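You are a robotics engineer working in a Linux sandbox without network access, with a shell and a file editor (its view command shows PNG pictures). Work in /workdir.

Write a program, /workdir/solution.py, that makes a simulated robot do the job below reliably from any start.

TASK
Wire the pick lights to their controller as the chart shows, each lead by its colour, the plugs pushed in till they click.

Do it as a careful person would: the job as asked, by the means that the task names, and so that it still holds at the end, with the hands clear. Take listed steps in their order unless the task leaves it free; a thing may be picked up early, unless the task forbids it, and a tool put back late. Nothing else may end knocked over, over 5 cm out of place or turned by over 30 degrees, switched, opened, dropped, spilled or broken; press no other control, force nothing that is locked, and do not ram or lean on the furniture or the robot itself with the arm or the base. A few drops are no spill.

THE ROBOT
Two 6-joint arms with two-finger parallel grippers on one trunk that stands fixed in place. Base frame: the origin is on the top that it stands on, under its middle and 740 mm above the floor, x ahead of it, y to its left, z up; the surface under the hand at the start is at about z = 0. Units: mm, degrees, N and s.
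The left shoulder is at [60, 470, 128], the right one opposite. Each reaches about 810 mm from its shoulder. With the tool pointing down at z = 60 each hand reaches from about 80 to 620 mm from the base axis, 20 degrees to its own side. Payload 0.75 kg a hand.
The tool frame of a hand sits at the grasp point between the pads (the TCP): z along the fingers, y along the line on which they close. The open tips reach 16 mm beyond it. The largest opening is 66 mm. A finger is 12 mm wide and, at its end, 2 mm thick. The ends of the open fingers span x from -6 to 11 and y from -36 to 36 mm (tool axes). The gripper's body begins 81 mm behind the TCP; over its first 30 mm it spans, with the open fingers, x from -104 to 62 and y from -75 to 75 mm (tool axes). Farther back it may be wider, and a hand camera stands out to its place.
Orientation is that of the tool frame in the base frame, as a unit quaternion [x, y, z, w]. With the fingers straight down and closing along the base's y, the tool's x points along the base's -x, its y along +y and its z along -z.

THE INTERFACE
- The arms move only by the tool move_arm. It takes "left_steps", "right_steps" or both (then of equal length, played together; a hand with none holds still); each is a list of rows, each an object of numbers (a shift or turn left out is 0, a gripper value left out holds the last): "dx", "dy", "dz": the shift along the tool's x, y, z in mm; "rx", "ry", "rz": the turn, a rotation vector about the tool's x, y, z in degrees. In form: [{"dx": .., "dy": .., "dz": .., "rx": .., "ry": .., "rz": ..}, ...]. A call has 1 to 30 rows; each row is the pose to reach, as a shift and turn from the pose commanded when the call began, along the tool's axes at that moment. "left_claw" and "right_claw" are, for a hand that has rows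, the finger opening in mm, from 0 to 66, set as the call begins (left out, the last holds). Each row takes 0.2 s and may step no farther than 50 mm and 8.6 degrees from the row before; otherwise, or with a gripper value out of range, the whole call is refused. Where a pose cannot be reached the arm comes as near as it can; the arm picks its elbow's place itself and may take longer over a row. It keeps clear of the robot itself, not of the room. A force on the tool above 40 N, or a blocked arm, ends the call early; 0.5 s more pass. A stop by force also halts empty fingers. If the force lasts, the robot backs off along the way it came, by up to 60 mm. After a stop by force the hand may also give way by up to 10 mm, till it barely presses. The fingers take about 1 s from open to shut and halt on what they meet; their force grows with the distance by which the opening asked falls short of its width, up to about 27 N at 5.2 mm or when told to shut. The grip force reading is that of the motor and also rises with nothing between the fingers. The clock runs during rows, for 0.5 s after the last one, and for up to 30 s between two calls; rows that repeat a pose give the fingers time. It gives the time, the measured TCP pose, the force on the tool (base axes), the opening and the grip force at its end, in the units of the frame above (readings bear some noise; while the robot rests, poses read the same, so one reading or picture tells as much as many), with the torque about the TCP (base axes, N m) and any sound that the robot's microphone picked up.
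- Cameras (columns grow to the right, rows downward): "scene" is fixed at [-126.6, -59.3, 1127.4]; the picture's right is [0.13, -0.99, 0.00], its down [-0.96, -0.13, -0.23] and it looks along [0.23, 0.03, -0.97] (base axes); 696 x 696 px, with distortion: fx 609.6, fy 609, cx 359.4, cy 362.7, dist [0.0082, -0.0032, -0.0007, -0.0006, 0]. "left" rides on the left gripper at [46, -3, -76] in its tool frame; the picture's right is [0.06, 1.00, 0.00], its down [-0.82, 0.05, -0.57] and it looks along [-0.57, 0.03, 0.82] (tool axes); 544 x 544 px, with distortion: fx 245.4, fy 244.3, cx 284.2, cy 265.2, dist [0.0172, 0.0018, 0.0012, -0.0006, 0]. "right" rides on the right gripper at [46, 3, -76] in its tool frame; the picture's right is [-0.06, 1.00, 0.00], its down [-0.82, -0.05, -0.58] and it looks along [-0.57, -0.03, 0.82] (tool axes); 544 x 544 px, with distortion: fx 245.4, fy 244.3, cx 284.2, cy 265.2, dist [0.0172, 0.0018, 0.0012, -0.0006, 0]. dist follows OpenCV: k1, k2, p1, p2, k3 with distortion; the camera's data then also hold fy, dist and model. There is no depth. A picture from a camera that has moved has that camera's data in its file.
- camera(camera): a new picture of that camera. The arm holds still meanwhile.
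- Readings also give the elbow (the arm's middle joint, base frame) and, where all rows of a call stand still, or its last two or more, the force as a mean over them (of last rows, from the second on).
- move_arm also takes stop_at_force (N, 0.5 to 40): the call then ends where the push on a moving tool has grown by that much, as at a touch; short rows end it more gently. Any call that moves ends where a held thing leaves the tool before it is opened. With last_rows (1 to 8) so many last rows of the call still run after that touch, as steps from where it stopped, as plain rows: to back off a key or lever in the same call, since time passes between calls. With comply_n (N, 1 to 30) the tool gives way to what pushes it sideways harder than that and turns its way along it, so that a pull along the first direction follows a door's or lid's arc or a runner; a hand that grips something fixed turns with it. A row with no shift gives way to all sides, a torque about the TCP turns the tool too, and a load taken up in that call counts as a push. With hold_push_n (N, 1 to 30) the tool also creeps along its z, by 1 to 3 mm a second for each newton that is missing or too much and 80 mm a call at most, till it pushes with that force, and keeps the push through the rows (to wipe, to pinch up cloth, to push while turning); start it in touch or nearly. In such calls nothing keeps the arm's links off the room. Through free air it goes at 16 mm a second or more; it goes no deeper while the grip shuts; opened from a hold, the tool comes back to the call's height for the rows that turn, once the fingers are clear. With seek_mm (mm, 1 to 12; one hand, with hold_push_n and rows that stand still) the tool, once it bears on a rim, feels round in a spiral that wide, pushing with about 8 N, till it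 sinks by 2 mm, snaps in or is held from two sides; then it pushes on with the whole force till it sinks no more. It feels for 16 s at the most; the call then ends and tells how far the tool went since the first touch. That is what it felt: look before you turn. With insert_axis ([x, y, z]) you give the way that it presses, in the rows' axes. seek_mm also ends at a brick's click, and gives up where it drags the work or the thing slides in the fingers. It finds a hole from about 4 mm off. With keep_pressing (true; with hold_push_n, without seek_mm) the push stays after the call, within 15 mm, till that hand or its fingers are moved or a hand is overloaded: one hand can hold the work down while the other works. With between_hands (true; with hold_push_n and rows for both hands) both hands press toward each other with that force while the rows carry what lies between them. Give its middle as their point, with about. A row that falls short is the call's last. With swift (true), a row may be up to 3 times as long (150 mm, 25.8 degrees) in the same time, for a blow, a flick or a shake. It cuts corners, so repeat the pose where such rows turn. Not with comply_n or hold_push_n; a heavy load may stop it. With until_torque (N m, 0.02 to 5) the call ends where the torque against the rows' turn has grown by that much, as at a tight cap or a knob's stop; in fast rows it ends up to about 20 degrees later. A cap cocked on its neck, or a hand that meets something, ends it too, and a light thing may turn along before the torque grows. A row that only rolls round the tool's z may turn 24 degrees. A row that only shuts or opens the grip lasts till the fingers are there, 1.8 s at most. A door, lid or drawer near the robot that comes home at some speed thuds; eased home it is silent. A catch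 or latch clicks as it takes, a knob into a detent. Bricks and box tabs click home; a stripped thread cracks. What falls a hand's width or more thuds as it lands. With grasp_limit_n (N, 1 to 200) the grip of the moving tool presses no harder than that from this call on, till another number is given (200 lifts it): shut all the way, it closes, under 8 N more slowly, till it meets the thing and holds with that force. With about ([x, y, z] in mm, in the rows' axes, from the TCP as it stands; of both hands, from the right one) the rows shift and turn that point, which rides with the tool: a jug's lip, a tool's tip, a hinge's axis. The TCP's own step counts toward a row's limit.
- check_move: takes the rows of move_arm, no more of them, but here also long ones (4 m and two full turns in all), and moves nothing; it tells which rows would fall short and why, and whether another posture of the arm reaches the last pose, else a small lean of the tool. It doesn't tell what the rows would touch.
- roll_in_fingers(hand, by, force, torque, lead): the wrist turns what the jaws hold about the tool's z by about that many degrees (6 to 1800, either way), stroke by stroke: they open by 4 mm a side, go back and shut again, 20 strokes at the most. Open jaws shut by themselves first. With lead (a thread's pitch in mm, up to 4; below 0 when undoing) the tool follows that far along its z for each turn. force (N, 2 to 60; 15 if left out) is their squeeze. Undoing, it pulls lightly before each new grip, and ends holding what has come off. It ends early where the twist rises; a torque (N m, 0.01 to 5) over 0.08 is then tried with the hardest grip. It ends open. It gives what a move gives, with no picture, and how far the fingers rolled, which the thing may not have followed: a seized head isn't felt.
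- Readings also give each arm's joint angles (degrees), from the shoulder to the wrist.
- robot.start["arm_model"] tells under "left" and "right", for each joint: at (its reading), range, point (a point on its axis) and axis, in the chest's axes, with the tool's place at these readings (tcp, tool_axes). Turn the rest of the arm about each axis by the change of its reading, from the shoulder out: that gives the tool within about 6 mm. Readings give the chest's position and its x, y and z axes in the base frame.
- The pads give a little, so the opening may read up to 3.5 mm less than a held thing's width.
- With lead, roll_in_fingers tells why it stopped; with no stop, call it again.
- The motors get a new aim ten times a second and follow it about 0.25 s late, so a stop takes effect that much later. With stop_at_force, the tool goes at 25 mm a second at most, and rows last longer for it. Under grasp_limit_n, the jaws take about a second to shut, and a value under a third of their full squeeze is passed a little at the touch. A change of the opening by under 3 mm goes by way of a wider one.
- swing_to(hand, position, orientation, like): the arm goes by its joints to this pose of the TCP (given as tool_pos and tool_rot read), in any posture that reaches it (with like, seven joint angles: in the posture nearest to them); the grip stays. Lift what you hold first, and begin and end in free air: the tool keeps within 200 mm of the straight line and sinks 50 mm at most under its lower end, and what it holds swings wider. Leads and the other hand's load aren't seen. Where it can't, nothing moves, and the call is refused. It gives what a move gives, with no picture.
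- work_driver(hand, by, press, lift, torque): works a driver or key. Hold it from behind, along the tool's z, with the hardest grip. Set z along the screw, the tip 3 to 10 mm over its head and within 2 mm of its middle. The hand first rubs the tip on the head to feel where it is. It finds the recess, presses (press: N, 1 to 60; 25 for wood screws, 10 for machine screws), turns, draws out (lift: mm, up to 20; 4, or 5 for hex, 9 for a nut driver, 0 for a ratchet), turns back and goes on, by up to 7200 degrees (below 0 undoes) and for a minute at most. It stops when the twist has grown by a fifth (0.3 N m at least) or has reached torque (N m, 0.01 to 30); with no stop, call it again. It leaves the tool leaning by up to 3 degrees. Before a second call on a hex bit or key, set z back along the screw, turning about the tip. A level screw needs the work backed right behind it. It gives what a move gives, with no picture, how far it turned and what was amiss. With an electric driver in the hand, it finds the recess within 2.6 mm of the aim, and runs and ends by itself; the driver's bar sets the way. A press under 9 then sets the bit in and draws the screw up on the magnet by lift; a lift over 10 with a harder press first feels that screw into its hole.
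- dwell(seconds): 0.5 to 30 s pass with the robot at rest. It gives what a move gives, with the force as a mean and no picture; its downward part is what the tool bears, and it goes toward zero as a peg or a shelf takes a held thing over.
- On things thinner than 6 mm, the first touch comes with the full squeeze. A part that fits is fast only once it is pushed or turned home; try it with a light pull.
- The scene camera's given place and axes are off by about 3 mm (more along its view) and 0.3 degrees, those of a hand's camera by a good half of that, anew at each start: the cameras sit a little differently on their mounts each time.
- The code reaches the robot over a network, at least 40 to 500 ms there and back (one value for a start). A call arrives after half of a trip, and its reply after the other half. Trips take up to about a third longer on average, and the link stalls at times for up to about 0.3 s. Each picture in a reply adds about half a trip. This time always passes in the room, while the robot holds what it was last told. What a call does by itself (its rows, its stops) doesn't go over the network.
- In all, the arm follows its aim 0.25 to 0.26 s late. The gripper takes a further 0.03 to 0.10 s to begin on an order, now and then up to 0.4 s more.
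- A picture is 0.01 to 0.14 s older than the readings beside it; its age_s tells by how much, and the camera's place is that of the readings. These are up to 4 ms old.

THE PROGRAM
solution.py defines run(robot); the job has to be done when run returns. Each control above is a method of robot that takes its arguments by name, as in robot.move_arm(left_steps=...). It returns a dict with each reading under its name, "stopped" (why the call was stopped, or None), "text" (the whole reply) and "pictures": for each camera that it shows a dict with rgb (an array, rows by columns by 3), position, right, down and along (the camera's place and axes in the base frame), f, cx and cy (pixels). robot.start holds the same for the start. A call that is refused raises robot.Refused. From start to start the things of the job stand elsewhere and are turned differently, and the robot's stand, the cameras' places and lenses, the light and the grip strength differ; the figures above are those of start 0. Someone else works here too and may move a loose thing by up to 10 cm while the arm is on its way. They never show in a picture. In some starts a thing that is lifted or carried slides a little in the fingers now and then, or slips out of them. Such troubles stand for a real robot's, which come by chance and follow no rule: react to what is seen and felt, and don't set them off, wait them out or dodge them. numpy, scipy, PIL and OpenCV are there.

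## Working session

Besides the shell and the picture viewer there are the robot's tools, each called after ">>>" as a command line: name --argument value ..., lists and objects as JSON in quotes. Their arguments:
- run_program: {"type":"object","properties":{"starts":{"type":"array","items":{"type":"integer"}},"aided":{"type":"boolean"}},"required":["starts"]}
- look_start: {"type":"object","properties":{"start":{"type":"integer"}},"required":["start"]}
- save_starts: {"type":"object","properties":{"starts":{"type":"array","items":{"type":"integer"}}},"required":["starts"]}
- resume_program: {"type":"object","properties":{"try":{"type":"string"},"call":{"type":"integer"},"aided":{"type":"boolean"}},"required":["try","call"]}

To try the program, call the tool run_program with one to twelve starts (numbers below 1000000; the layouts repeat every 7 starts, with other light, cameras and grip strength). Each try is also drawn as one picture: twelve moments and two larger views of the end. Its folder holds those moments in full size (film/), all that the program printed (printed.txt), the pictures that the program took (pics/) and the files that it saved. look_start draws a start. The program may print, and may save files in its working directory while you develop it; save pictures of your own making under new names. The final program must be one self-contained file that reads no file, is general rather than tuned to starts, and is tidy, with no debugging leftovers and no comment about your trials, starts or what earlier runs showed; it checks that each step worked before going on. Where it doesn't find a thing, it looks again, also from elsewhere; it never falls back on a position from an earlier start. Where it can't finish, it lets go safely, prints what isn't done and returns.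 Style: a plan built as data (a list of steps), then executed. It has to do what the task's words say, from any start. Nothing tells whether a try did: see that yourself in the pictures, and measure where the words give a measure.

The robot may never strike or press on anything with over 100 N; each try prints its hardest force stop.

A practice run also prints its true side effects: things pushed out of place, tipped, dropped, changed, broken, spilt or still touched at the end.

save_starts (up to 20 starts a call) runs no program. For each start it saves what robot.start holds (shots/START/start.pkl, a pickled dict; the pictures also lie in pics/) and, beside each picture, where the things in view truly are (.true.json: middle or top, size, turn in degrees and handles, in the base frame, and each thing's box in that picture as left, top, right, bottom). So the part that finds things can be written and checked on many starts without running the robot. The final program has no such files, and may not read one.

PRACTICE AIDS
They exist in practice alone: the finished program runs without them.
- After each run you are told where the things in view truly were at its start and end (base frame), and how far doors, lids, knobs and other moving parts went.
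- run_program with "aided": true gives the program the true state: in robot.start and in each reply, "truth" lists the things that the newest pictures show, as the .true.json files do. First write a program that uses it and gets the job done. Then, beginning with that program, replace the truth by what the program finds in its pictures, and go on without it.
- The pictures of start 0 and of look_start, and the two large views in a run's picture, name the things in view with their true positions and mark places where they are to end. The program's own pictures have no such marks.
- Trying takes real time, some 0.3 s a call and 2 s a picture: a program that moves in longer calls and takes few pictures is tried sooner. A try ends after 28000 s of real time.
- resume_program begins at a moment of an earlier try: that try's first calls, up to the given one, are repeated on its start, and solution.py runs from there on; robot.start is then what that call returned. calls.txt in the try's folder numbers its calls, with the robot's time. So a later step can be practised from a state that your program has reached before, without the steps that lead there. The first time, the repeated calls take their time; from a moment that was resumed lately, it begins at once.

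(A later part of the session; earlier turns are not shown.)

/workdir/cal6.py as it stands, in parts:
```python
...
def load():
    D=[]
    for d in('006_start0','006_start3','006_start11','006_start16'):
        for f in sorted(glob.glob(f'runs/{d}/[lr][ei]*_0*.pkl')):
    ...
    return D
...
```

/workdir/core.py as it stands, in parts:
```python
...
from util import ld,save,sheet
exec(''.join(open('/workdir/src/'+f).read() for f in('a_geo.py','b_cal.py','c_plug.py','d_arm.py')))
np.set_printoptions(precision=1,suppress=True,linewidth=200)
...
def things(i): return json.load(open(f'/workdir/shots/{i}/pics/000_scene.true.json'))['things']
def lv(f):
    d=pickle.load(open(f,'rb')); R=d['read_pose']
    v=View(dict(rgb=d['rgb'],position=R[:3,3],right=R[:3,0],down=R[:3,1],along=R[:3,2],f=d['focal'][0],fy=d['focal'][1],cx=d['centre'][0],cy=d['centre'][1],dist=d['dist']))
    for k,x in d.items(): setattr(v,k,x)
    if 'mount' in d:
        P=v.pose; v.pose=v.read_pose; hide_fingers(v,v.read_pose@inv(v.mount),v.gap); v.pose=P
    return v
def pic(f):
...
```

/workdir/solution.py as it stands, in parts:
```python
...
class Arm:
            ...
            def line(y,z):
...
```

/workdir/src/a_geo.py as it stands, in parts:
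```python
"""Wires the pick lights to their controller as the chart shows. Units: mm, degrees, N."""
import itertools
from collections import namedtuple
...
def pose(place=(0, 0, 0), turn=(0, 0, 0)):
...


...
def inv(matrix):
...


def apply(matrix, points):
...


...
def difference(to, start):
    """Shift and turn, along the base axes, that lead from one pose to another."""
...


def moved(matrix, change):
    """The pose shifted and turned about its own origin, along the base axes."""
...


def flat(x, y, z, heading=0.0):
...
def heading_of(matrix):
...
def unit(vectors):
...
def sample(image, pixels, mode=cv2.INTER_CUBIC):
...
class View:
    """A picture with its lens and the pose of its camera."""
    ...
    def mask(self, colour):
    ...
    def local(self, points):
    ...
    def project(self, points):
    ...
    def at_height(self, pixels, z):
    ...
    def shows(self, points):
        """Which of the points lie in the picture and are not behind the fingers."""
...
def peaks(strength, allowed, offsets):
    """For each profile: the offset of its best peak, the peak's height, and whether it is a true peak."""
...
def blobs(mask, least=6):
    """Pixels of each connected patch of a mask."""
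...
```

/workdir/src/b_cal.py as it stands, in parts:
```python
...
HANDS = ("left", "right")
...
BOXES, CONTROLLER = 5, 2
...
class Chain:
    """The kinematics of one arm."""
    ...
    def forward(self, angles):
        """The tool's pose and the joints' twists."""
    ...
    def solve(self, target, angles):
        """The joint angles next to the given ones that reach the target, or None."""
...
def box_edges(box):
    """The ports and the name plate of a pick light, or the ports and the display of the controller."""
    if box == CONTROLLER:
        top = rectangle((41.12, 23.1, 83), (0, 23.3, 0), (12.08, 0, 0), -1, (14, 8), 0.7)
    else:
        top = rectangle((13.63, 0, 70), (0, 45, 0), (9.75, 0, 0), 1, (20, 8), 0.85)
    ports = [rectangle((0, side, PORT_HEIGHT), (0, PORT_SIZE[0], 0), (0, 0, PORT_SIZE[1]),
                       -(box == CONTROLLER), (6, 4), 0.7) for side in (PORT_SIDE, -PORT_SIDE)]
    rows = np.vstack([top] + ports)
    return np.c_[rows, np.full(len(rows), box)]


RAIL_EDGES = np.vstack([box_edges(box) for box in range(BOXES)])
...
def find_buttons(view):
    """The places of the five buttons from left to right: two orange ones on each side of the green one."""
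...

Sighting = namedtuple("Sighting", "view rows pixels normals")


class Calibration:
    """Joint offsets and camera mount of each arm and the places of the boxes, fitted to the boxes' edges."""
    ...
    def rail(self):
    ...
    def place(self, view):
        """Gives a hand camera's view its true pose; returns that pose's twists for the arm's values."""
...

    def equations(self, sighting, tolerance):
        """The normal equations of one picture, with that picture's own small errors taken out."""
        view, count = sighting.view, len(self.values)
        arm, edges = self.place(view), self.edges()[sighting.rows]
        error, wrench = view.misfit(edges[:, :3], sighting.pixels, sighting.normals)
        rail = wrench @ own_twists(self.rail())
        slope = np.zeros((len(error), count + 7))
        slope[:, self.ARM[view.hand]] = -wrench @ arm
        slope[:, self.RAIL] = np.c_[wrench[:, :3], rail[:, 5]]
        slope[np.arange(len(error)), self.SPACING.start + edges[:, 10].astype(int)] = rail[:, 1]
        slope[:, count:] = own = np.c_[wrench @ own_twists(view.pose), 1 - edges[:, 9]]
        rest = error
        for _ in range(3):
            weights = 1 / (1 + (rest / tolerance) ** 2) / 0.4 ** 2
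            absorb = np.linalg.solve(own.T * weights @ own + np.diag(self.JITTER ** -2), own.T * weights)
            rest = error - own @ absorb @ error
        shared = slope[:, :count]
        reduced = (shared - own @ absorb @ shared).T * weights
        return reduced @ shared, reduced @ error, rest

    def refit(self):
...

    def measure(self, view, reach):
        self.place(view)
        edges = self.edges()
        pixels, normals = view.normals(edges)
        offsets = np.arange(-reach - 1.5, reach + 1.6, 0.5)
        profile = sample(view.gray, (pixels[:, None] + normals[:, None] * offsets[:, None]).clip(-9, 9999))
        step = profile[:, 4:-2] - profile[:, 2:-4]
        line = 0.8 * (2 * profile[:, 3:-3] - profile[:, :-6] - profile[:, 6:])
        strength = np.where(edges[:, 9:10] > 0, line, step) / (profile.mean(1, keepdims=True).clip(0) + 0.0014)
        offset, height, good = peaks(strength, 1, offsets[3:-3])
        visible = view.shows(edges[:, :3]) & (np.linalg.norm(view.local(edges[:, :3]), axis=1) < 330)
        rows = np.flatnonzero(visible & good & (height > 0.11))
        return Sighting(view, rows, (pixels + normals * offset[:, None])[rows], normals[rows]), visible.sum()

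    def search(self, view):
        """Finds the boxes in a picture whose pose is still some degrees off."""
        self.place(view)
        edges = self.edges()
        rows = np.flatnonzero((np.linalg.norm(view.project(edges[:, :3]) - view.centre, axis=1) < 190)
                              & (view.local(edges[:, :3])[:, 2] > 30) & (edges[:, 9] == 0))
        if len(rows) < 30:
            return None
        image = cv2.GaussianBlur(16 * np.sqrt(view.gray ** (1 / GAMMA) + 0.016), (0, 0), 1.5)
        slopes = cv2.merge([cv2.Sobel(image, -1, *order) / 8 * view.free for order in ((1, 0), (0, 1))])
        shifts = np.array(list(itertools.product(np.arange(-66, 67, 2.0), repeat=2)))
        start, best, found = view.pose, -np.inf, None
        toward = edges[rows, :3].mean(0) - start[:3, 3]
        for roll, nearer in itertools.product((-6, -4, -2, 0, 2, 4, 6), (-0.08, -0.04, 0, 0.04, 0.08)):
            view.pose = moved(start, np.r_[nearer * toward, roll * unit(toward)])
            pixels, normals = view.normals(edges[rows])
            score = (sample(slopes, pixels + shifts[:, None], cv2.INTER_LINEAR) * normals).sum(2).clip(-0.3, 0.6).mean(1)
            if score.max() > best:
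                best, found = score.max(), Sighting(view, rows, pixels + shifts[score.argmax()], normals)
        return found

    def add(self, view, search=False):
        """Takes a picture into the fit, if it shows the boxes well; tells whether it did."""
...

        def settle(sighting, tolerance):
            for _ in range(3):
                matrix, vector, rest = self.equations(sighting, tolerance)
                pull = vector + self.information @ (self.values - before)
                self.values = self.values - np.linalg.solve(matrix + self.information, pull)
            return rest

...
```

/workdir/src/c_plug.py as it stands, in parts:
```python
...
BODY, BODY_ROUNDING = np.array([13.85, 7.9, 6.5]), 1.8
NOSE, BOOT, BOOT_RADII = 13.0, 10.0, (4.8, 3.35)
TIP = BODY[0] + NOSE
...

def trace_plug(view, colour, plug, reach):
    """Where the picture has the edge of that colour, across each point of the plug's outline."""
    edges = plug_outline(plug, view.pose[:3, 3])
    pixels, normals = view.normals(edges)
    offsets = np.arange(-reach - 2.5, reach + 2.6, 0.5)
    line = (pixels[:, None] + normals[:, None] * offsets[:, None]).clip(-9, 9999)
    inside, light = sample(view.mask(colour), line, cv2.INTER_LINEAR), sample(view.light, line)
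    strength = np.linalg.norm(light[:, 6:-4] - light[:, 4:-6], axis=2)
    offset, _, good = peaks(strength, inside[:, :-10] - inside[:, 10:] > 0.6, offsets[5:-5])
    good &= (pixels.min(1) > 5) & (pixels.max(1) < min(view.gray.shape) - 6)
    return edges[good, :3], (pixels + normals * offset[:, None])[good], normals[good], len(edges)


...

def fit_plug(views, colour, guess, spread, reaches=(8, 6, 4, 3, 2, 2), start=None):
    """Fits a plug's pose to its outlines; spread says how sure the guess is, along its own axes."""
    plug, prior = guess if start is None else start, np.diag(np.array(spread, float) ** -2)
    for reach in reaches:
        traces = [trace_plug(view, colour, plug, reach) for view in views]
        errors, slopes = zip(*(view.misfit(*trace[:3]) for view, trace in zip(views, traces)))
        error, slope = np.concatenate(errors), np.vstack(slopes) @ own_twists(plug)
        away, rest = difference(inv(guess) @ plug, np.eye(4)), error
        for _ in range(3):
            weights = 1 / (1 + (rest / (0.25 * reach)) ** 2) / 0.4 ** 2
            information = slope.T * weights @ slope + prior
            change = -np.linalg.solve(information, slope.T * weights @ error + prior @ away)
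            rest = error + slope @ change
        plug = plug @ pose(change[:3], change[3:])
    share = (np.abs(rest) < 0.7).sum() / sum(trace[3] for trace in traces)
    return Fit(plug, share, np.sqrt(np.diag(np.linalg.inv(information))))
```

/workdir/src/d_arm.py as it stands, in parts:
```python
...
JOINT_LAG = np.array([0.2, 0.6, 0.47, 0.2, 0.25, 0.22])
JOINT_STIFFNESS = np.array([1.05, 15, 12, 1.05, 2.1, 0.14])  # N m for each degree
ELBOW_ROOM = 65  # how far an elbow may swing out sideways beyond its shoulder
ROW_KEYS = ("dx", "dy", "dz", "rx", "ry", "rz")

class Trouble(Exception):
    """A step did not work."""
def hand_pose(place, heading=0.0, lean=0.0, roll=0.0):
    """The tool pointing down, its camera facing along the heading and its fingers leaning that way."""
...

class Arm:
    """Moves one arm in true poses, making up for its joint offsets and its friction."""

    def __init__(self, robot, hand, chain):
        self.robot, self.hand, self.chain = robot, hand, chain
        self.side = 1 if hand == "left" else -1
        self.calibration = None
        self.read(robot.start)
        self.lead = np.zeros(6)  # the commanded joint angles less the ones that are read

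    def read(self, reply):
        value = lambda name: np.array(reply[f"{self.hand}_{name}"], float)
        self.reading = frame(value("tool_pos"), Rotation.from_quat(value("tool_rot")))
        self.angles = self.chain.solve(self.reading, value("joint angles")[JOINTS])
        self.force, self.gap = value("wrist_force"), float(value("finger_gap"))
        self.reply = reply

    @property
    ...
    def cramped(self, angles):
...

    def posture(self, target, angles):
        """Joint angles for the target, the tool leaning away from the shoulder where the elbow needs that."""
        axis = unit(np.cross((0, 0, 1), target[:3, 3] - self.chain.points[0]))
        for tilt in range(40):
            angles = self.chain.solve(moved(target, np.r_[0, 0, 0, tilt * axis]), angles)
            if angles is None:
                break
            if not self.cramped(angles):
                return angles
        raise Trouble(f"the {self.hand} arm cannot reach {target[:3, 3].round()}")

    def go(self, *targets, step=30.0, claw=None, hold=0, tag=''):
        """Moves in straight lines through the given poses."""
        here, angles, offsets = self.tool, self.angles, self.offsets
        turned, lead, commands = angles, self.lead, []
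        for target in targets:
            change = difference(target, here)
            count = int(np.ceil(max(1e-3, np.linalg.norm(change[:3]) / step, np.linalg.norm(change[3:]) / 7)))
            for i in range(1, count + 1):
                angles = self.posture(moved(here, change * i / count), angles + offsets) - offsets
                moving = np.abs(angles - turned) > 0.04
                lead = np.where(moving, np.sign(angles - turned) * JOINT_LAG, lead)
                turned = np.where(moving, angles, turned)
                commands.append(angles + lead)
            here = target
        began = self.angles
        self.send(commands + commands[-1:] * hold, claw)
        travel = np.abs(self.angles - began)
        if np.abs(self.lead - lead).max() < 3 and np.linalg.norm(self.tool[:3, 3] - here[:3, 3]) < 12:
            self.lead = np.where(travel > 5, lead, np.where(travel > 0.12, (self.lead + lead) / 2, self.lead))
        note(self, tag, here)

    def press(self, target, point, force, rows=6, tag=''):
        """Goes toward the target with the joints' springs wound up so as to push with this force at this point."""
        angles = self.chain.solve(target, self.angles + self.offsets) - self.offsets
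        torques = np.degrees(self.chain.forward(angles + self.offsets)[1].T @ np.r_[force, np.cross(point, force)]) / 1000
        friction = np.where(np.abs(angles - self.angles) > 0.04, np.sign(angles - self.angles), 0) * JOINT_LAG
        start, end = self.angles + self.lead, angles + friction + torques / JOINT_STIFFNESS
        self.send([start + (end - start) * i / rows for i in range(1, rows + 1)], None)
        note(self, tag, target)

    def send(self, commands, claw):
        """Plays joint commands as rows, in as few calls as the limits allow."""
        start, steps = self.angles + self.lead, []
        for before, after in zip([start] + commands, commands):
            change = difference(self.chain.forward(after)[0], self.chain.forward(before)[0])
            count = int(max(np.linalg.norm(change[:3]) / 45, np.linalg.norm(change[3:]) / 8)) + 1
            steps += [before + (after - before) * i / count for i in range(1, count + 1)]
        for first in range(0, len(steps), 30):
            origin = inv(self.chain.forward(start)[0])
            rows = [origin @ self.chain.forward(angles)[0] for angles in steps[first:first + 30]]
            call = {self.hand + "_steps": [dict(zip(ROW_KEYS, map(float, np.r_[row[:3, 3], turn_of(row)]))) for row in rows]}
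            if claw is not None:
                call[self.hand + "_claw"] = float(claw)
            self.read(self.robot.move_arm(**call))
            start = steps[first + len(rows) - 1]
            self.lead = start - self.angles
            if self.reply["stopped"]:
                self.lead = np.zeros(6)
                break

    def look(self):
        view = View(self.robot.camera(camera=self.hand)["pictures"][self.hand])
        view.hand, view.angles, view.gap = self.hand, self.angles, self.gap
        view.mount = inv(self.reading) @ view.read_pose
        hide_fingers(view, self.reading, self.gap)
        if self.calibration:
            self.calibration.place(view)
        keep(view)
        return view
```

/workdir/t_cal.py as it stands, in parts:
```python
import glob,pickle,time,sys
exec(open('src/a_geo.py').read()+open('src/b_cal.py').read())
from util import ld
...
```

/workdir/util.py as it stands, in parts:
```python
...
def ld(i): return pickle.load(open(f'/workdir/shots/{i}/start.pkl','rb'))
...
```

View /workdir/v/s.png

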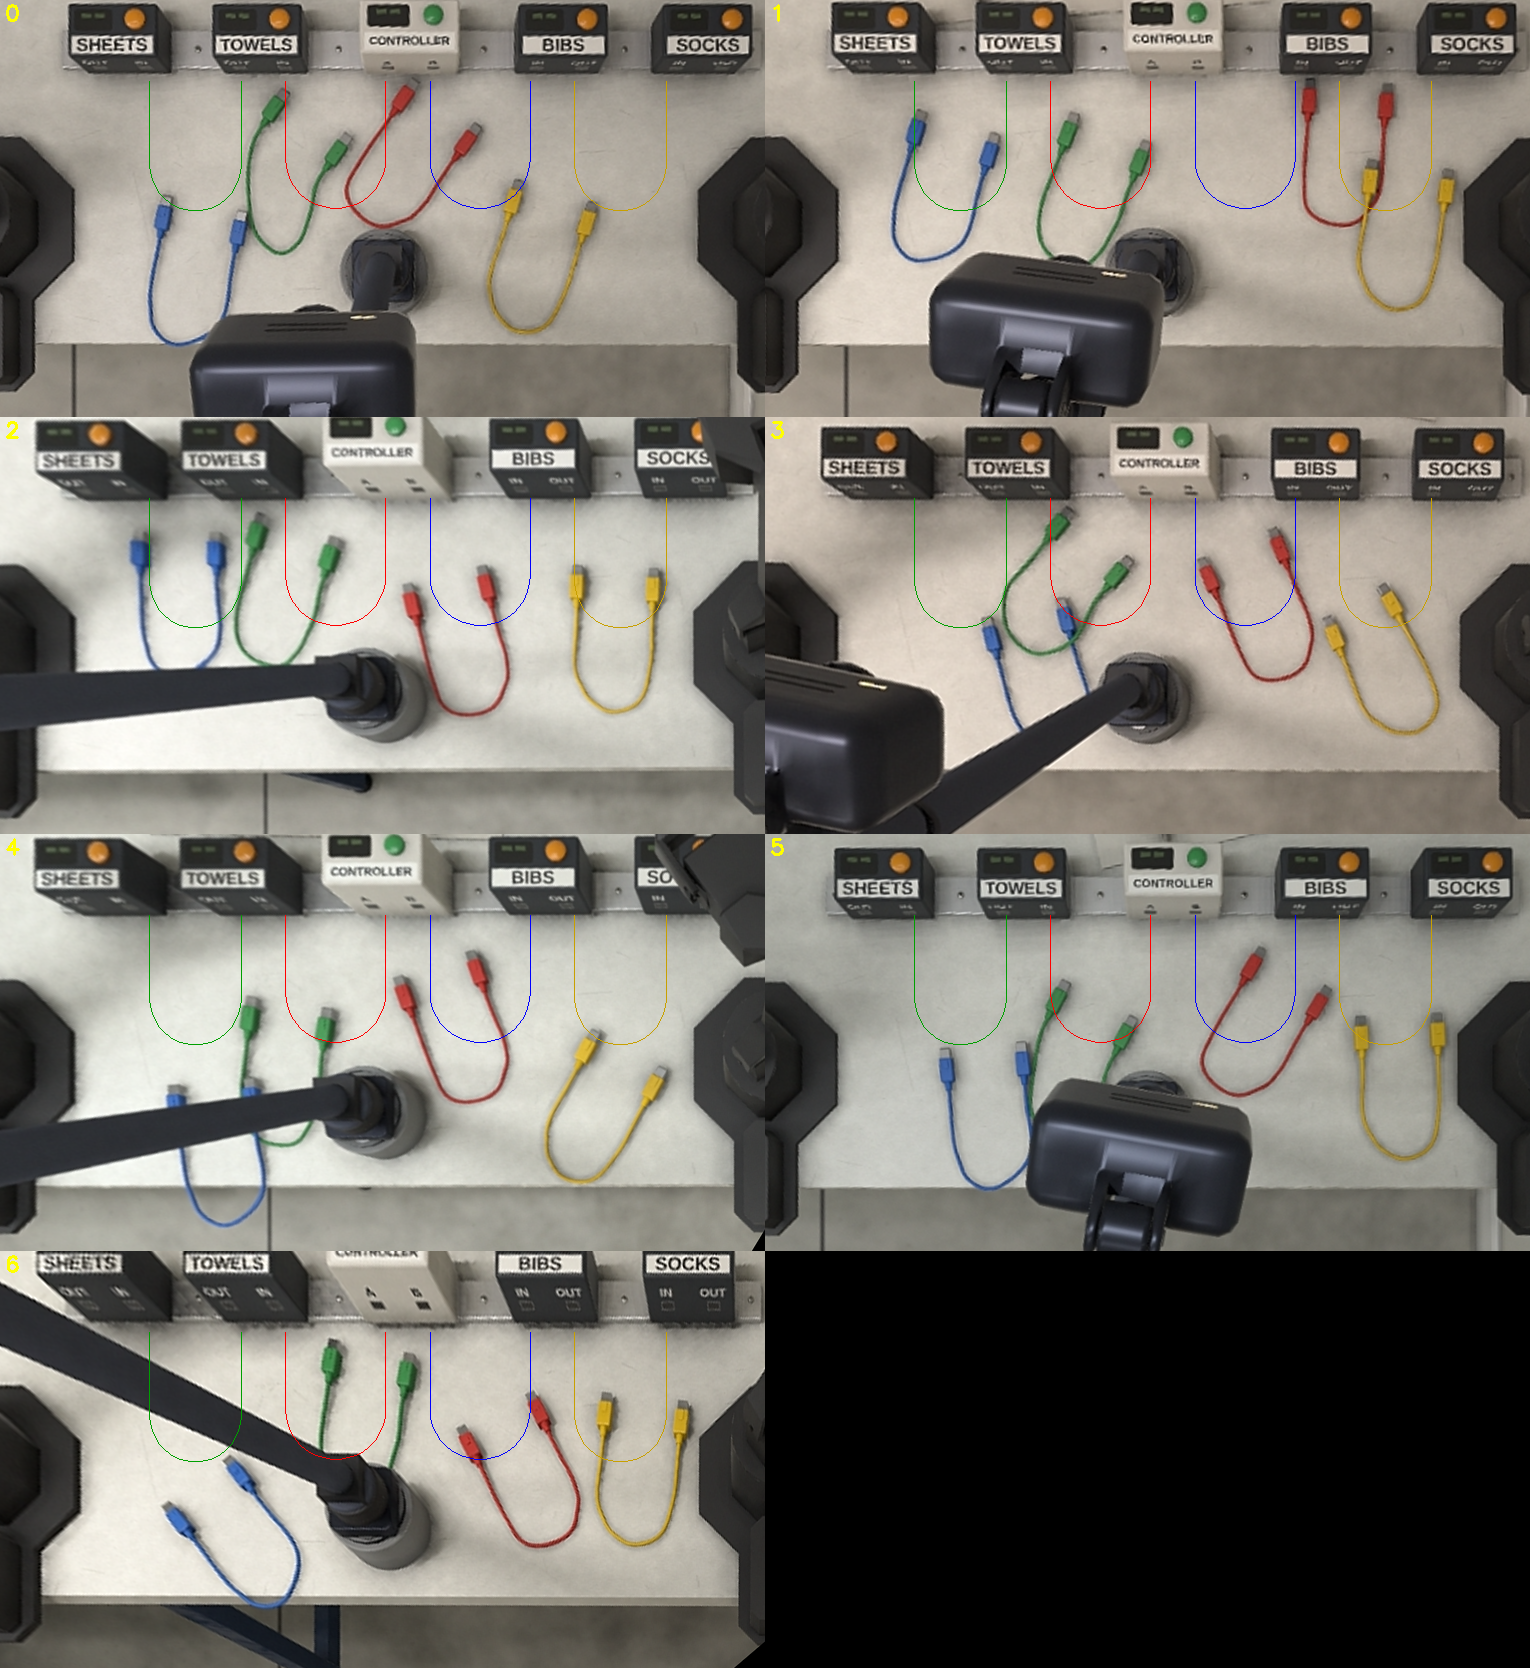

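```bash
cd /workdir; python3 - <<'E'
s=open('src/b_cal.py').read()
s=s.replace('''    rows = np.vstack([top] + ports)
    return np.c_[rows, np.full(len(rows), box)]
''','''    return np.vstack([np.c_[rows, np.tile((box, 3 * box + part), (len(rows), 1))]
                      for part, rows in enumerate([top] + ports)])
''')
s=s.replace('''Sighting = namedtuple("Sighting", "view rows pixels normals")
''','''def contrast(view, pixels, normals, lines):
    """How strongly the picture shows each edge, a step or a thin line, at each of its trial pixels."""
    at = lambda t: sample(view.gray, (pixels + t * normals[:, None]).clip(-9, 9999))
    strength = np.where(lines[:, None] > 0, 0.8 * (2 * at(0) - at(-1.5) - at(1.5)), at(0.5) - at(-0.5))
    return strength / (at(0).mean(1, keepdims=True).clip(0) + 0.0014)


def square(reach, step):
    return np.array(list(itertools.product(np.arange(-reach, reach + 0.1, step), repeat=2)))


Sighting = namedtuple("Sighting", "view rows pixels normals")
''')
s=s.replace("def equations(self, sighting, tolerance):","def equations(self, sighting, tolerance, noise=0.4):").replace("weights = 1 / (1 + (rest / tolerance) ** 2) / 0.4 ** 2","weights = 1 / (1 + (rest / tolerance) ** 2) / noise ** 2")
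a=s.index("    def measure(self"); b=s.index("    def search(self")
s=s[:a]+'''    def measure(self, view, wander):
        """Finds the edges next to where they are expected; each rectangle may first shift as a whole."""
        self.place(view)
        edges = self.edges()
        pixels, normals = view.normals(edges)
        visible = view.shows(edges[:, :3]) & (np.linalg.norm(view.local(edges[:, :3]), axis=1) < 330)
        shifts = square(wander, 1.0)
        for part in np.unique(edges[visible, 11]):
            own = visible & (edges[:, 11] == part)
            score = contrast(view, pixels[own, None] + shifts, normals[own], edges[own, 9]).clip(-0.2, 0.6).sum(0)
            pixels[own] += shifts[score.argmax()]
        offsets = np.arange(-2, 2.1, 0.5)
        strength = contrast(view, pixels[:, None] + normals[:, None] * offsets[:, None], normals, edges[:, 9])
        offset, height, good = peaks(strength, 1, offsets)
        rows = np.flatnonzero(visible & good & (height > 0.11))
        return Sighting(view, rows, (pixels + normals * offset[:, None])[rows], normals[rows]), visible

'''+s[b:]
s=s.replace("shifts = np.array(list(itertools.product(np.arange(-66, 67, 2.0), repeat=2)))","shifts = square(66, 2.0)")
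a=s.index("        def settle(sighting")
s=s[:a]+'''        def settle(sighting, tolerance, noise):
            for _ in range(3):
                matrix, vector, rest = self.equations(sighting, tolerance, noise)
                pull = vector + self.information @ (self.values - before)
                self.values = self.values - np.linalg.solve(matrix + self.information, pull)
            return rest

        rough = self.search(view) if search else None
        if rough:
            settle(rough, 50, 8)
        for wander, tolerance, noise in ((10, 3, 3), (6, 1.5, 1.5), (2, 0.8, 0.4), (0, 0.5, 0.4), (0, 0.5, 0.4)):
            sighting, visible = self.measure(view, wander)
            matched = sighting.rows[np.abs(settle(sighting, tolerance, noise)) < 0.7] if len(sighting.rows) else []
        ports = RAIL_EDGES[:, 11] % 3 > 0
        good = len(matched) > 0.55 * visible.sum() and ports[matched].sum() > max(15, 0.45 * ports[visible].sum())
        if good:
            self.sightings.append(sighting)
            self.refit()
        else:
            self.values = before
        self.place(view)
        return good
'''
open('src/b_cal.py','w').write(s)
E
cat > t7.py <<'E'
from core import *
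rng=np.random.default_rng(0)
for run,st in (('007_start0',0),('008_start0',0),('008_start2',2)):
    s=ld(st); ch={h:Chain(s,h) for h in HANDS}; B=find_buttons(View(pic(glob.glob(f'runs/{run}/pics/00[1-9]_scene.png')[0])))
    V=[lv(f'runs/{run}/v%03d.pkl'%i) for i in range(14)]
    for k in range(4):
        t=time.time(); C=Calibration(ch,B+rng.normal(0,8,2)*(k>0)); g=[int(C.add(v,True)) for v in V]
        print(run,''.join(map(str,g)),C.values[:6],C.values[12:18],C.values[24:],'%.0f'%(time.time()-t))
E
python3 t7.py; for i in 0 1 2 3 4 5 6 7 8 9 10 11 12 13; do python3 -c "
import json;d=json.load(open('shots/$i/pics/000_scene.json'));print($i,[round(x) for x in d['position']],end=' ')"; done
```

```text
007_start0 11111111011111 [ 0.2 -0.   0.2  0.3 -2.  -0.4] [ 0.8  0.5  0.2 -4.3 -0.  -0.8] [ 238.8  -31.5   -1.7   -0.3  330.1  170.     0.  -171.6 -331.8] 6
007_start0 11111111011111 [ 0.2 -0.   0.2  0.3 -2.  -0.4] [ 0.8  0.5  0.2 -4.3  0.  -0.8] [ 238.8  -31.5   -1.7   -0.3  330.1  170.     0.  -171.7 -331.9] 6
007_start0 11111111011111 [ 0.2 -0.1  0.2  0.3 -2.  -0.4] [ 0.8  0.5  0.2 -4.3  0.  -0.8] [ 238.8  -31.5   -1.8   -0.3  330.1  170.1    0.  -171.7 -331.9] 6
007_start0 11111111011111 [ 0.2 -0.1  0.2  0.3 -2.  -0.4] [ 0.8  0.5  0.2 -4.3 -0.  -0.8] [ 238.9  -31.4   -1.7   -0.3  330.1  170.     0.  -171.7 -331.9] 6
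008_start0 11111111111111 [ 0.4  0.1 -0.2  0.3 -1.7 -0.5] [ 0.7  0.5  0.1 -4.1  0.5 -0.5] [ 236.8  -33.5   -0.3   -0.6  329.6  169.5    0.  -170.1 -330.4] 6
008_start0 11111111111111 [ 0.4  0.1 -0.2  0.3 -1.7 -0.5] [ 0.7  0.5  0.1 -4.1  0.5 -0.5] [ 236.7  -33.5   -0.3   -0.6  329.6  169.5    0.  -170.1 -330.4] 6
008_start0 11111111111111 [ 0.4  0.1 -0.2  0.3 -1.7 -0.5] [ 0.7  0.5  0.1 -4.1  0.5 -0.5] [ 236.7  -33.5   -0.3   -0.6  329.6  169.5    0.  -170.1 -330.4] 6
008_start0 11111111111111 [ 0.4  0.1 -0.2  0.3 -1.7 -0.5] [ 0.7  0.5  0.1 -4.1  0.5 -0.5] [ 236.7  -33.5   -0.3   -0.6  329.6  169.5    0.  -170.1 -330.4] 7
008_start2 11111111111111 [-0.7 -0.4  0.2  1.8  0.7 -1.4] [ 0.1  0.1  0.1  0.5  0.3 -0.4] [ 233.2  -31.4   -0.4    0.2  330.2  169.9   -0.  -170.1 -330.2] 7
008_start2 11111111111111 [-0.7 -0.4  0.2  1.8  0.7 -1.4] [ 0.1  0.1  0.1  0.5  0.3 -0.4] [ 233.2  -31.3   -0.4    0.2  330.2  169.9   -0.  -170.1 -330.2] 6
008_start2 11111111111111 [-0.7 -0.4  0.2  1.8  0.7 -1.4] [ 0.1  0.1  0.1  0.5  0.3 -0.4] [ 233.2  -31.4   -0.4    0.2  330.1  169.9   -0.  -170.1 -330.2] 6
008_start2 11111111111111 [-0.7 -0.4  0.2  1.8  0.7 -1.4] [ 0.1  0.1  0.1  0.5  0.3 -0.4] [ 233.2  -31.4   -0.5    0.2  330.2  169.9   -0.  -170.2 -330.2] 7
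0 [-127, -59, 1127] 1 [-163, -88, 1137] 2 [-233, -466, 888] 3 [-170, -244, 1059] 4 [-184, -471, 885] 5 [-178, -15, 1126] 6 [-439, -430, 801] 7 [-104, -270, 1058] 8 [-174, 326, 1088] 9 [-191, 323, 1085] 10 [-149, 60, 1128] 11 [-313, 643, 848] 12 [-926, 691, 1423] 13 [-512, -450, 752] 
```

```bash
cd /workdir; python3 - <<'E'
import pickle,glob,json
L=pickle.load(open('runs/008_start2/log.pkl','rb'))+pickle.load(open('runs/008_start0/log.pkl','rb'))+pickle.load(open('runs/007_start0/log.pkl','rb'))
ks=set()
for e in L: ks|=set(e['reply'])
print(ks)
for e in L:
    r=e['reply']
    if 'snap' in r['text']: print({k:v for k,v in r.items() if k not in('text',) and not k.startswith(('left','right','chest'))}); break
print({str(e['reply']['stopped'])[:200] for e in L})
for i in range(7):
    T=json.load(open(f'shots/{i}/pics/000_scene.true.json'))['things']
    print(i,[(t['name'],[round(x) for x in t.get('centre',t.get('top',[]))],t.get('size')) for t in T if not any(w in t['name'] for w in('plug','lead','chart'))])
E
grep -h -E "PROBE" runs/008_start2/log.txt | head -20
```

```text
{'stops so far', 'right_tool_rot', 'stopped in row 3 (right hand)', 'right_elbow', 'heard', 'right_mean force', 'right_moment', 'chest position', 'the right upper arm leant on something, up to 7 N', 'stopped in row 14 (right hand)', 'right_wrist_force', 'right_tool_pos', 'the right upper arm leant on something, up to 45 N', 'left_wrist_force', 'left_finger_gap', 'left_gripper_force', 'the right upper arm leant on something, up to 47 N', 'left_elbow', 'right hand out of reach, approached as far as the arm can', 'left_tool_pos', 'left_mean force', 'the right upper arm leant on something, up to 13 N', 'left_moment', 'left_joint angles', 'stopped', 'hardest press of base, trunk or arm so far', "left joints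 allow a turn about the tool's z of", 'right_gripper_force', 'right_finger_gap', 'chest axes', 'stopped in row 4 (right hand)', 'the right upper arm leant on something, up to 35 N', 'time_s', "right joints allow a turn about the tool's z of", 'text', 'the right upper arm leant on something, up to 28 N', 'the right upper arm leant on something, up to 21 N', 'the right upper arm leant on something, up to 32 N', 'left_tool_rot', 'right_joint angles'}
{'stopped': None, 'time_s': 128.9, 'heard': 'snap'}
{'None', 'stopped in row 4 (right hand): the arm was blocked (upper arm on something outside); the commanded pose is now the measured one', 'stopped in row 3 (right hand): the arm was blocked (upper arm on something outside); the commanded pose is now the measured one', 'stopped in row 4 (right hand): the force on the tool passed its limit at 40 N (the readings are from after the stop); the commanded pose is now the measured one', 'stopped in row 14 (right hand): the arm was blocked; the commanded pose is now the measured one'}
0 [('clip box', [180, 600, 9], [66.0, 36.0, 17.0]), ('soap box', [50, 600, 9], [64.0, 40.0, 18.0])]
1 [('clip box', [180, 600, 9], [66.0, 36.0, 17.0])]
2 []
3 []
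4 []
5 [('clip box', [180, 600, 9], [66.0, 36.0, 17.0]), ('soap box', [50, 600, 9], [64.0, 40.0, 18.0])]
6 []
   PROBE 0 0 from [-4.   0.1  0.7] to [ 4.  -0.5  0.6  0.   0.1  0.1]
   PROBE 1.5 0 from [-2.9  2.7 -1.5] to [ 2.1  0.2  0.6 -0.1  0.2 -0.6]
   PROBE 3 0 from [-2.5  2.8 -0.2] to [ 0.4  2.2  2.7 -0.2  0.2 -0.3]
   PROBE -1.5 0 from [-2.5 -1.4  1.8] to [ 3.9 -0.5  0.4 -0.1 -0.   0.1]
   PROBE -3 0 from [-2.5 -3.2  1.6] to [ 0.2 -2.3  0.1  0.   0.2 -0. ]
   PROBE 0 1.5 from [-1.8 -0.7  4.6] to [ 0.2 -1.4  4.  -0.5 -0.  -0.1]
   PROBE 0 3 from [-2.4  0.6  1.2] to [ 1.2  0.5  3.1  0.2  0.2 -0.5]
   PROBE 0 -1.5 from [-2.7 -1.9  0.9] to [ 3.9 -0.   0.4 -0.1  0.1 -0.2]
   PROBE 0 -3 from [-2.1  0.4 -0.5] to [ 1.9 -0.8 -1.  -0.3 -0.  -0.1]
   PROBE 0 0 from [-3.6 -1.1 -1.4] to [ 3.2  1.1 -0.7  0.3  0.2 -0.5]
   PROBE 1.5 0 from [-3.2  2.3  0.5] to [ 4.2  1.5  0.7 -0.1  0.  -0.6]
   PROBE 3 0 from [-1.8  6.5  2.7] to [ 0.3  5.3 -1.5 -0.1  0.6  0.8]
   PROBE -1.5 0 from [-3.6 -1.8 -1.8] to [ 0.5 -1.1 -1.3 -0.   0.7 -0.2]
   PROBE -3 0 from [-2.7 -2.7 -1. ] to [ 0.2 -1.8 -0.1  0.4  0.3  0.3]
   PROBE 0 1.5 from [-3.3 -2.  -0.1] to [ 0.3 -1.3 -0.2 -0.4  0.7 -0.5]
   PROBE 0 3 from [-3.   0.1  2.9] to [ 3.9  0.9  2.  -0.2  0.2  0.3]
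   PROBE 0 -1.5 from [-2.4  0.2 -0.3] to [ 0.8 -0.1 -3.2 -0.1  0.5 -0.1]
   PROBE 0 -3 from [-3.   0.3 -3.8] to [ 0.6  0.6 -4.4 -0.4  0.4  0.3]
```

```bash
cd /workdir; python3 - <<'E'
s=open('src/d_arm.py').read()
s=s.replace("ELBOW_ROOM = 65","ELBOW_ROOM = 72")
s=s.replace('''class Arm:
''','''def between(first, last, share):
    """A pose between two poses of a hand; its heading turns by way of straight ahead, never of straight back."""
    headings = [np.degrees(np.arctan2(-tool[0, 1], tool[1, 1])) for tool in (first, last)]
    first, last = (moved(tool, np.r_[np.zeros(5), -heading]) for tool, heading in zip((first, last), headings))
    tool = moved(first, share * difference(last, first))
    return moved(tool, np.r_[np.zeros(5), np.interp(share, (0, 1), headings)])


def raised(tool, height):
    return pose((0, 0, max(0, height - tool[2, 3]))) @ tool


class Arm:
''')
s=s.replace('''        self.calibration = None
        self.read(robot.start)
''','''        self.calibration = None
        self.clicked = False
        self.read(robot.start)
''')
s=s.replace('''        self.reply = reply
''','''        self.clicked |= any(sound in str(reply.get("heard")) for sound in ("snap", "click"))
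        self.reply = reply  #DBG
''')
s=s.replace('''        self.force, self.gap = value("wrist_force"), float(value("finger_gap"))
''','''        self.gap = float(value("finger_gap"))
        self.force = value("wrist_force")  #DBG
''')
s=s.replace('''    def posture(self, target, angles):''','''    def reaches(self, target):
        """Whether the arm takes this pose with its elbow bent and every joint well within its range."""
        away = (target[:3, 3] - self.chain.points[0])[:2]
        swing, heading = np.degrees([np.arctan2(away[1], away[0]), np.arctan2(-target[0, 1], target[1, 1])])
        angles = self.chain.solve(target, np.array([swing, 10, 100, 0, 70, swing - heading]))
        return (angles is not None and not self.cramped(angles) and angles[2] > LEAST_BEND
                and (self.chain.limits[:, 0] + 8 < angles).all() and (angles < self.chain.limits[:, 1] - 8).all())

    def posture(self, target, angles):''')
s=s.replace('''ROW_KEYS =''','''LEAST_BEND = 35  # of an elbow
ROW_KEYS =''')
s=s.replace('''hold=0, tag=''):''','''hold=0):''').replace("        note(self, tag, here)\n","        note(self, here)  #DBG\n")
a=s.index("    def press("); b=s.index("    def send(")
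s=s[:a]+'''    def press(self, target, line, force):
        """Goes toward the target with the joints' springs wound up so as to push along the x axis of `line`."""
        angles = self.posture(target, self.angles + self.offsets)
        point, way = line[:3, 3], line[:3, 0]
        onward = self.posture(pose(4 * np.sign(force) * way) @ target, angles) - angles
        torques = np.degrees(self.chain.forward(angles)[1].T @ np.r_[way, np.cross(point, way)]) * force / 1000
        start = self.angles + self.lead
        end = angles - self.offsets + np.clip(onward / 0.1, -1, 1) * JOINT_LAG + torques / JOINT_STIFFNESS
        self.send([start + (end - start) * share for share in (0.35, 0.7, 1)], None)
        note(self, target, force)  #DBG

    def grip(self, opening):
        """Moves the fingers alone."""
        self.send([self.angles + self.lead] * 6, opening)
        note(self, self.tool)  #DBG

'''+s[b:]
s=s.replace('''            self.read(self.robot.move_arm(**call))
''','''            reply = self.robot.move_arm(**call)
            self.read(reply)
''').replace('''            if self.reply["stopped"]:
                self.lead = np.zeros(6)
                break
''','''            if reply["stopped"]:
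                self.lead = np.zeros(6)
                note(self, self.tool)  #DBG
                raise Trouble(reply["stopped"])
''').replace("        keep(view)\n","        keep(view)  #DBG\n")
open('src/d_arm.py','w').write(s)
s=open('src/c_plug.py').read()
s=s.replace('''def fit_plug(views, colour, guess, spread, reaches=(8, 6, 4, 3, 2, 2), start=None):''','''def fit_plug(views, colour, guess, spread):''').replace('''    plug, prior = guess if start is None else start, np.diag(np.array(spread, float) ** -2)
    for reach in reaches:''','''    plug, prior = guess, np.diag(np.array(spread, float) ** -2)
    for reach in (16, 12, 8, 6, 4, 3, 2, 2):''')
s=s.replace('''def trace_plug(''','''def plug_patch(view, plug, margin):
    """A mask of the pixels that a plug covers."""
    corners = np.array(list(itertools.product((-1, 1), repeat=3))) * (BODY + margin)
    boot = corners * (1, 0.55, 0.6) - (BOOT, 0, 0)
    patch = np.zeros(view.gray.shape, np.uint8)
    for points in (apply(plug, corners), apply(plug, boot)):
        if (view.local(points)[:, 2] > 20).all():
            cv2.fillConvexPoly(patch, cv2.convexHull(view.project(points).round().astype(np.int32)), 1)
    return patch


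def trace_plug(''')
open('src/c_plug.py','w').write(s)
E
cat > src/e_table.py <<'E'
# ---------------------------------------------------------------- the chart and the leads on the table

LEADS = ("green", "red", "blue", "yellow")
CHART_HEIGHT = 170.0


def read_chart(view):
    """The two ports of each lead. The chart draws the boxes as they stand, and each lead as a coloured U
    from one box to the next; the port at either end of the row stays empty."""
    def marks(colour):
        found = []
        for pixels in sorted(blobs(cv2.dilate(view.mask(colour), np.ones((3, 3))), 40), key=len)[-12:]:
            points = view.at_height(pixels, CHART_HEIGHT)[:, :2]
            if 25 < np.ptp(points[:, 1]) < 110 and 300 < points[:, 0].mean() < 700:
                found.append((colour, (points.min(0) + points.max(0)) / 2))
        return found

    best, least = None, 14.0
    for four in itertools.product(*map(marks, LEADS)):
        four = sorted(four, key=lambda mark: -mark[1][1])
        steps = np.diff([place for _, place in four], axis=0)
        uneven = np.abs(steps - steps.mean(0)).max()
        if 50 < -steps[:, 1].mean() < 140 and abs(steps[:, 0].mean()) < 30 and uneven < least:
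            best, least = {colour: (2 * i + 1, 2 * i + 2) for i, (colour, _) in enumerate(four)}, uneven
    return best


class Table:
    """What the hand cameras last saw of the leads, as a map from above for each colour."""
    CELL = 1.5
    X, Y = np.arange(-130, 250, CELL), np.arange(-480, 480, CELL)
    HEADINGS = np.arange(-170, 181, 10.0)

    def __init__(self):
        x, y = np.meshgrid(self.X, self.Y, indexing="ij")
        self.points = np.dstack([x, y, np.full(x.shape, BODY[2])])
        self.maps = {colour: np.zeros(x.shape, np.float32) for colour in LEADS}
        self.patterns = [self.pattern(heading) for heading in self.HEADINGS]

    def pattern(self, heading):
        """Weights that add up to 1 on a plug: colour on its body and boot, none beside it or at its nose."""
        x, y = np.meshgrid(*2 * [np.arange(-25, 26) * self.CELL], indexing="ij")
        along, across, _ = np.moveaxis(apply(flat(0, 0, 0, -heading), np.dstack([x, y, 0 * x])), -1, 0)
        zones = [(0.7, -13, 13, 0, 7), (0.3, -34, -15, 0, 2.5), (-0.4, -12, 12, 14, 18), (-0.4, 20, 32, 0, 7)]
        weights = np.zeros(x.shape, np.float32)
        for weight, back, front, inner, outer in zones:
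            zone = (back <= along) & (along <= front) & (inner <= np.abs(across)) & (np.abs(across) <= outer)
            weights += weight * zone / zone.sum()
        return weights

    def update(self, view, seated):
        """Takes in a picture; the plugs that sit in their ports hide the table behind them."""
        free = view.free.copy()
        for plug in seated:
            free[plug_patch(view, plug, 4) > 0] = 0
        pixels = view.project(self.points).clip(-9, 9999)
        rays = unit(self.points - view.pose[:3, 3])
        seen = (sample(free, pixels, cv2.INTER_NEAREST) > 0) & (rays[..., 2] < -0.66) & (rays @ view.pose[:3, 2] > 0.4)
        for colour in LEADS:
            self.maps[colour][seen] = sample(view.mask(colour), pixels, cv2.INTER_LINEAR)[seen]

    def plugs(self, colour, most, level):
        """The poses of the loose plugs of that colour, from left to right."""
        scores = np.array([cv2.filter2D(self.maps[colour], -1, pattern, borderType=cv2.BORDER_CONSTANT)
                           for pattern in self.patterns])
        best, found = scores.max(0), []
        while len(found) < most and best.max() > 0.58:
            i, j = np.unravel_index(best.argmax(), best.shape)
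            found.append(flat(self.X[i], self.Y[j], level + BODY[2], self.HEADINGS[scores[:, i, j].argmax()]))
            say("      plug", colour, show(found[-1])[[0, 1, 5]], "%.2f" % best.max())  #DBG
            best[(np.abs(apply(inv(found[-1]), self.points)[..., :2]) < (26, 15)).all(2)] = 0
        return sorted(found, key=lambda plug: -plug[1, 3])

    def room(self, colour, plug):
        """A function that tells how far places lie from every lead, but for this plug and its end of the cable."""
        taken = sum(self.maps[other] for other in LEADS if other != colour)
        taken = taken + self.maps[colour] * (np.linalg.norm(self.points - apply(plug, (-35, 0, 0)), axis=2) > 60)
        distance = self.CELL * cv2.distanceTransform((taken < 0.3).astype(np.uint8), cv2.DIST_L2, 5)
        cells = lambda points: (points[..., 1::-1] - (self.Y[0], self.X[0])) / self.CELL
        return lambda points: sample(distance, cells(points), cv2.INTER_NEAREST)


E
cat > src/f_grasp.py <<'E'
# ---------------------------------------------------------------- ways to hold a plug

FINGER_TIP = np.array([4.0, 0, 16])  # the middle of the fingers' ends, in the tool's frame


class Grasp(namedtuple("Grasp", "hand turn lean roll back opening rise", defaults=(0, 15, 0, 5, 30, 1))):
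    """The fingertips pinch a plug's sides `back` behind its middle and end `rise` above its underside."""

    def tool(self, plug):
        tilt = hand_pose((0, 0, 0), heading_of(plug) + self.turn, self.lean, self.roll)
        corners = apply(tilt, list(itertools.product((-5.2, 5.2), (-self.opening / 2, self.opening / 2), [0])))
        tips = apply(flat(*plug[:3, 3], heading_of(plug)), (-self.back, 0, self.rise - BODY[2] - corners[:, 2].min()))
        return pose(tips) @ tilt @ pose(-FINGER_TIP)

    def carried(self, plug):
        """The tool's pose with the plug, held this way, in that place; a lifted plug lines up with the pads."""
        return self._replace(roll=0).tool(plug)

    @property
    def firm(self):
        """Whether a plug held this way can be pushed into a port."""
        return self.turn == 0 and 5 <= self.lean and abs(self.roll) <= 10 and self.rise < 3 and self.back < 12


# Turn, lean and roll of the hand, the handiest first.
TILTS = sorted(itertools.product((0, 180), (15, 6, 25, -5, -20), (0, 10, -10, 20, -20, 30, -30)),
               key=lambda tilt: tilt[0] / 60 + abs(tilt[1] - 15) / 10 + abs(tilt[2]) / 8)
# Back, opening and rise of the fingers, the best first: the last two reach over a cable and take the boot.
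PINCHES = [(5, 30, 1), (5, 23, 1), (1, 23, 1), (9, 23, 1), (5, 26, 5.5), (19, 20, 1)]


def gripper_points(opening):
    fingers = [(x, opening / 2 + thick * side, z) for side in (0, 1) for z, thick, ends in
               ((16, 2, (-1.3, 9.2)), (-15, 11, (-13, 21)), (-47, 20, (-24, 32))) for x in ends]
    body = [(x, y * side, z) for side in (0, 0.5, 1) for z in (-72, -111)
            for x, y in ((-104, 30), (-32, 75), (32, 75), (72, 22))]
    points = np.array(fingers + body)
    return np.vstack([points, points * (1, -1, 1)])


def mast_clearance(tool, opening):
    points = apply(tool, gripper_points(opening))
    return (np.linalg.norm(points[:, :2], axis=1) - np.where(points[:, 2] < 140, 50, 32)).min()


def rail_clearance(tool, opening, rail):
    """How far the hand keeps from the boxes and from the chart behind them."""
    x, _, z = apply(inv(rail) @ tool, gripper_points(opening)).T
    return min(np.maximum(-x, z - 88).min(), np.maximum(80 - x, z - 265).min())


def free_pinch(view, plug, grasp):
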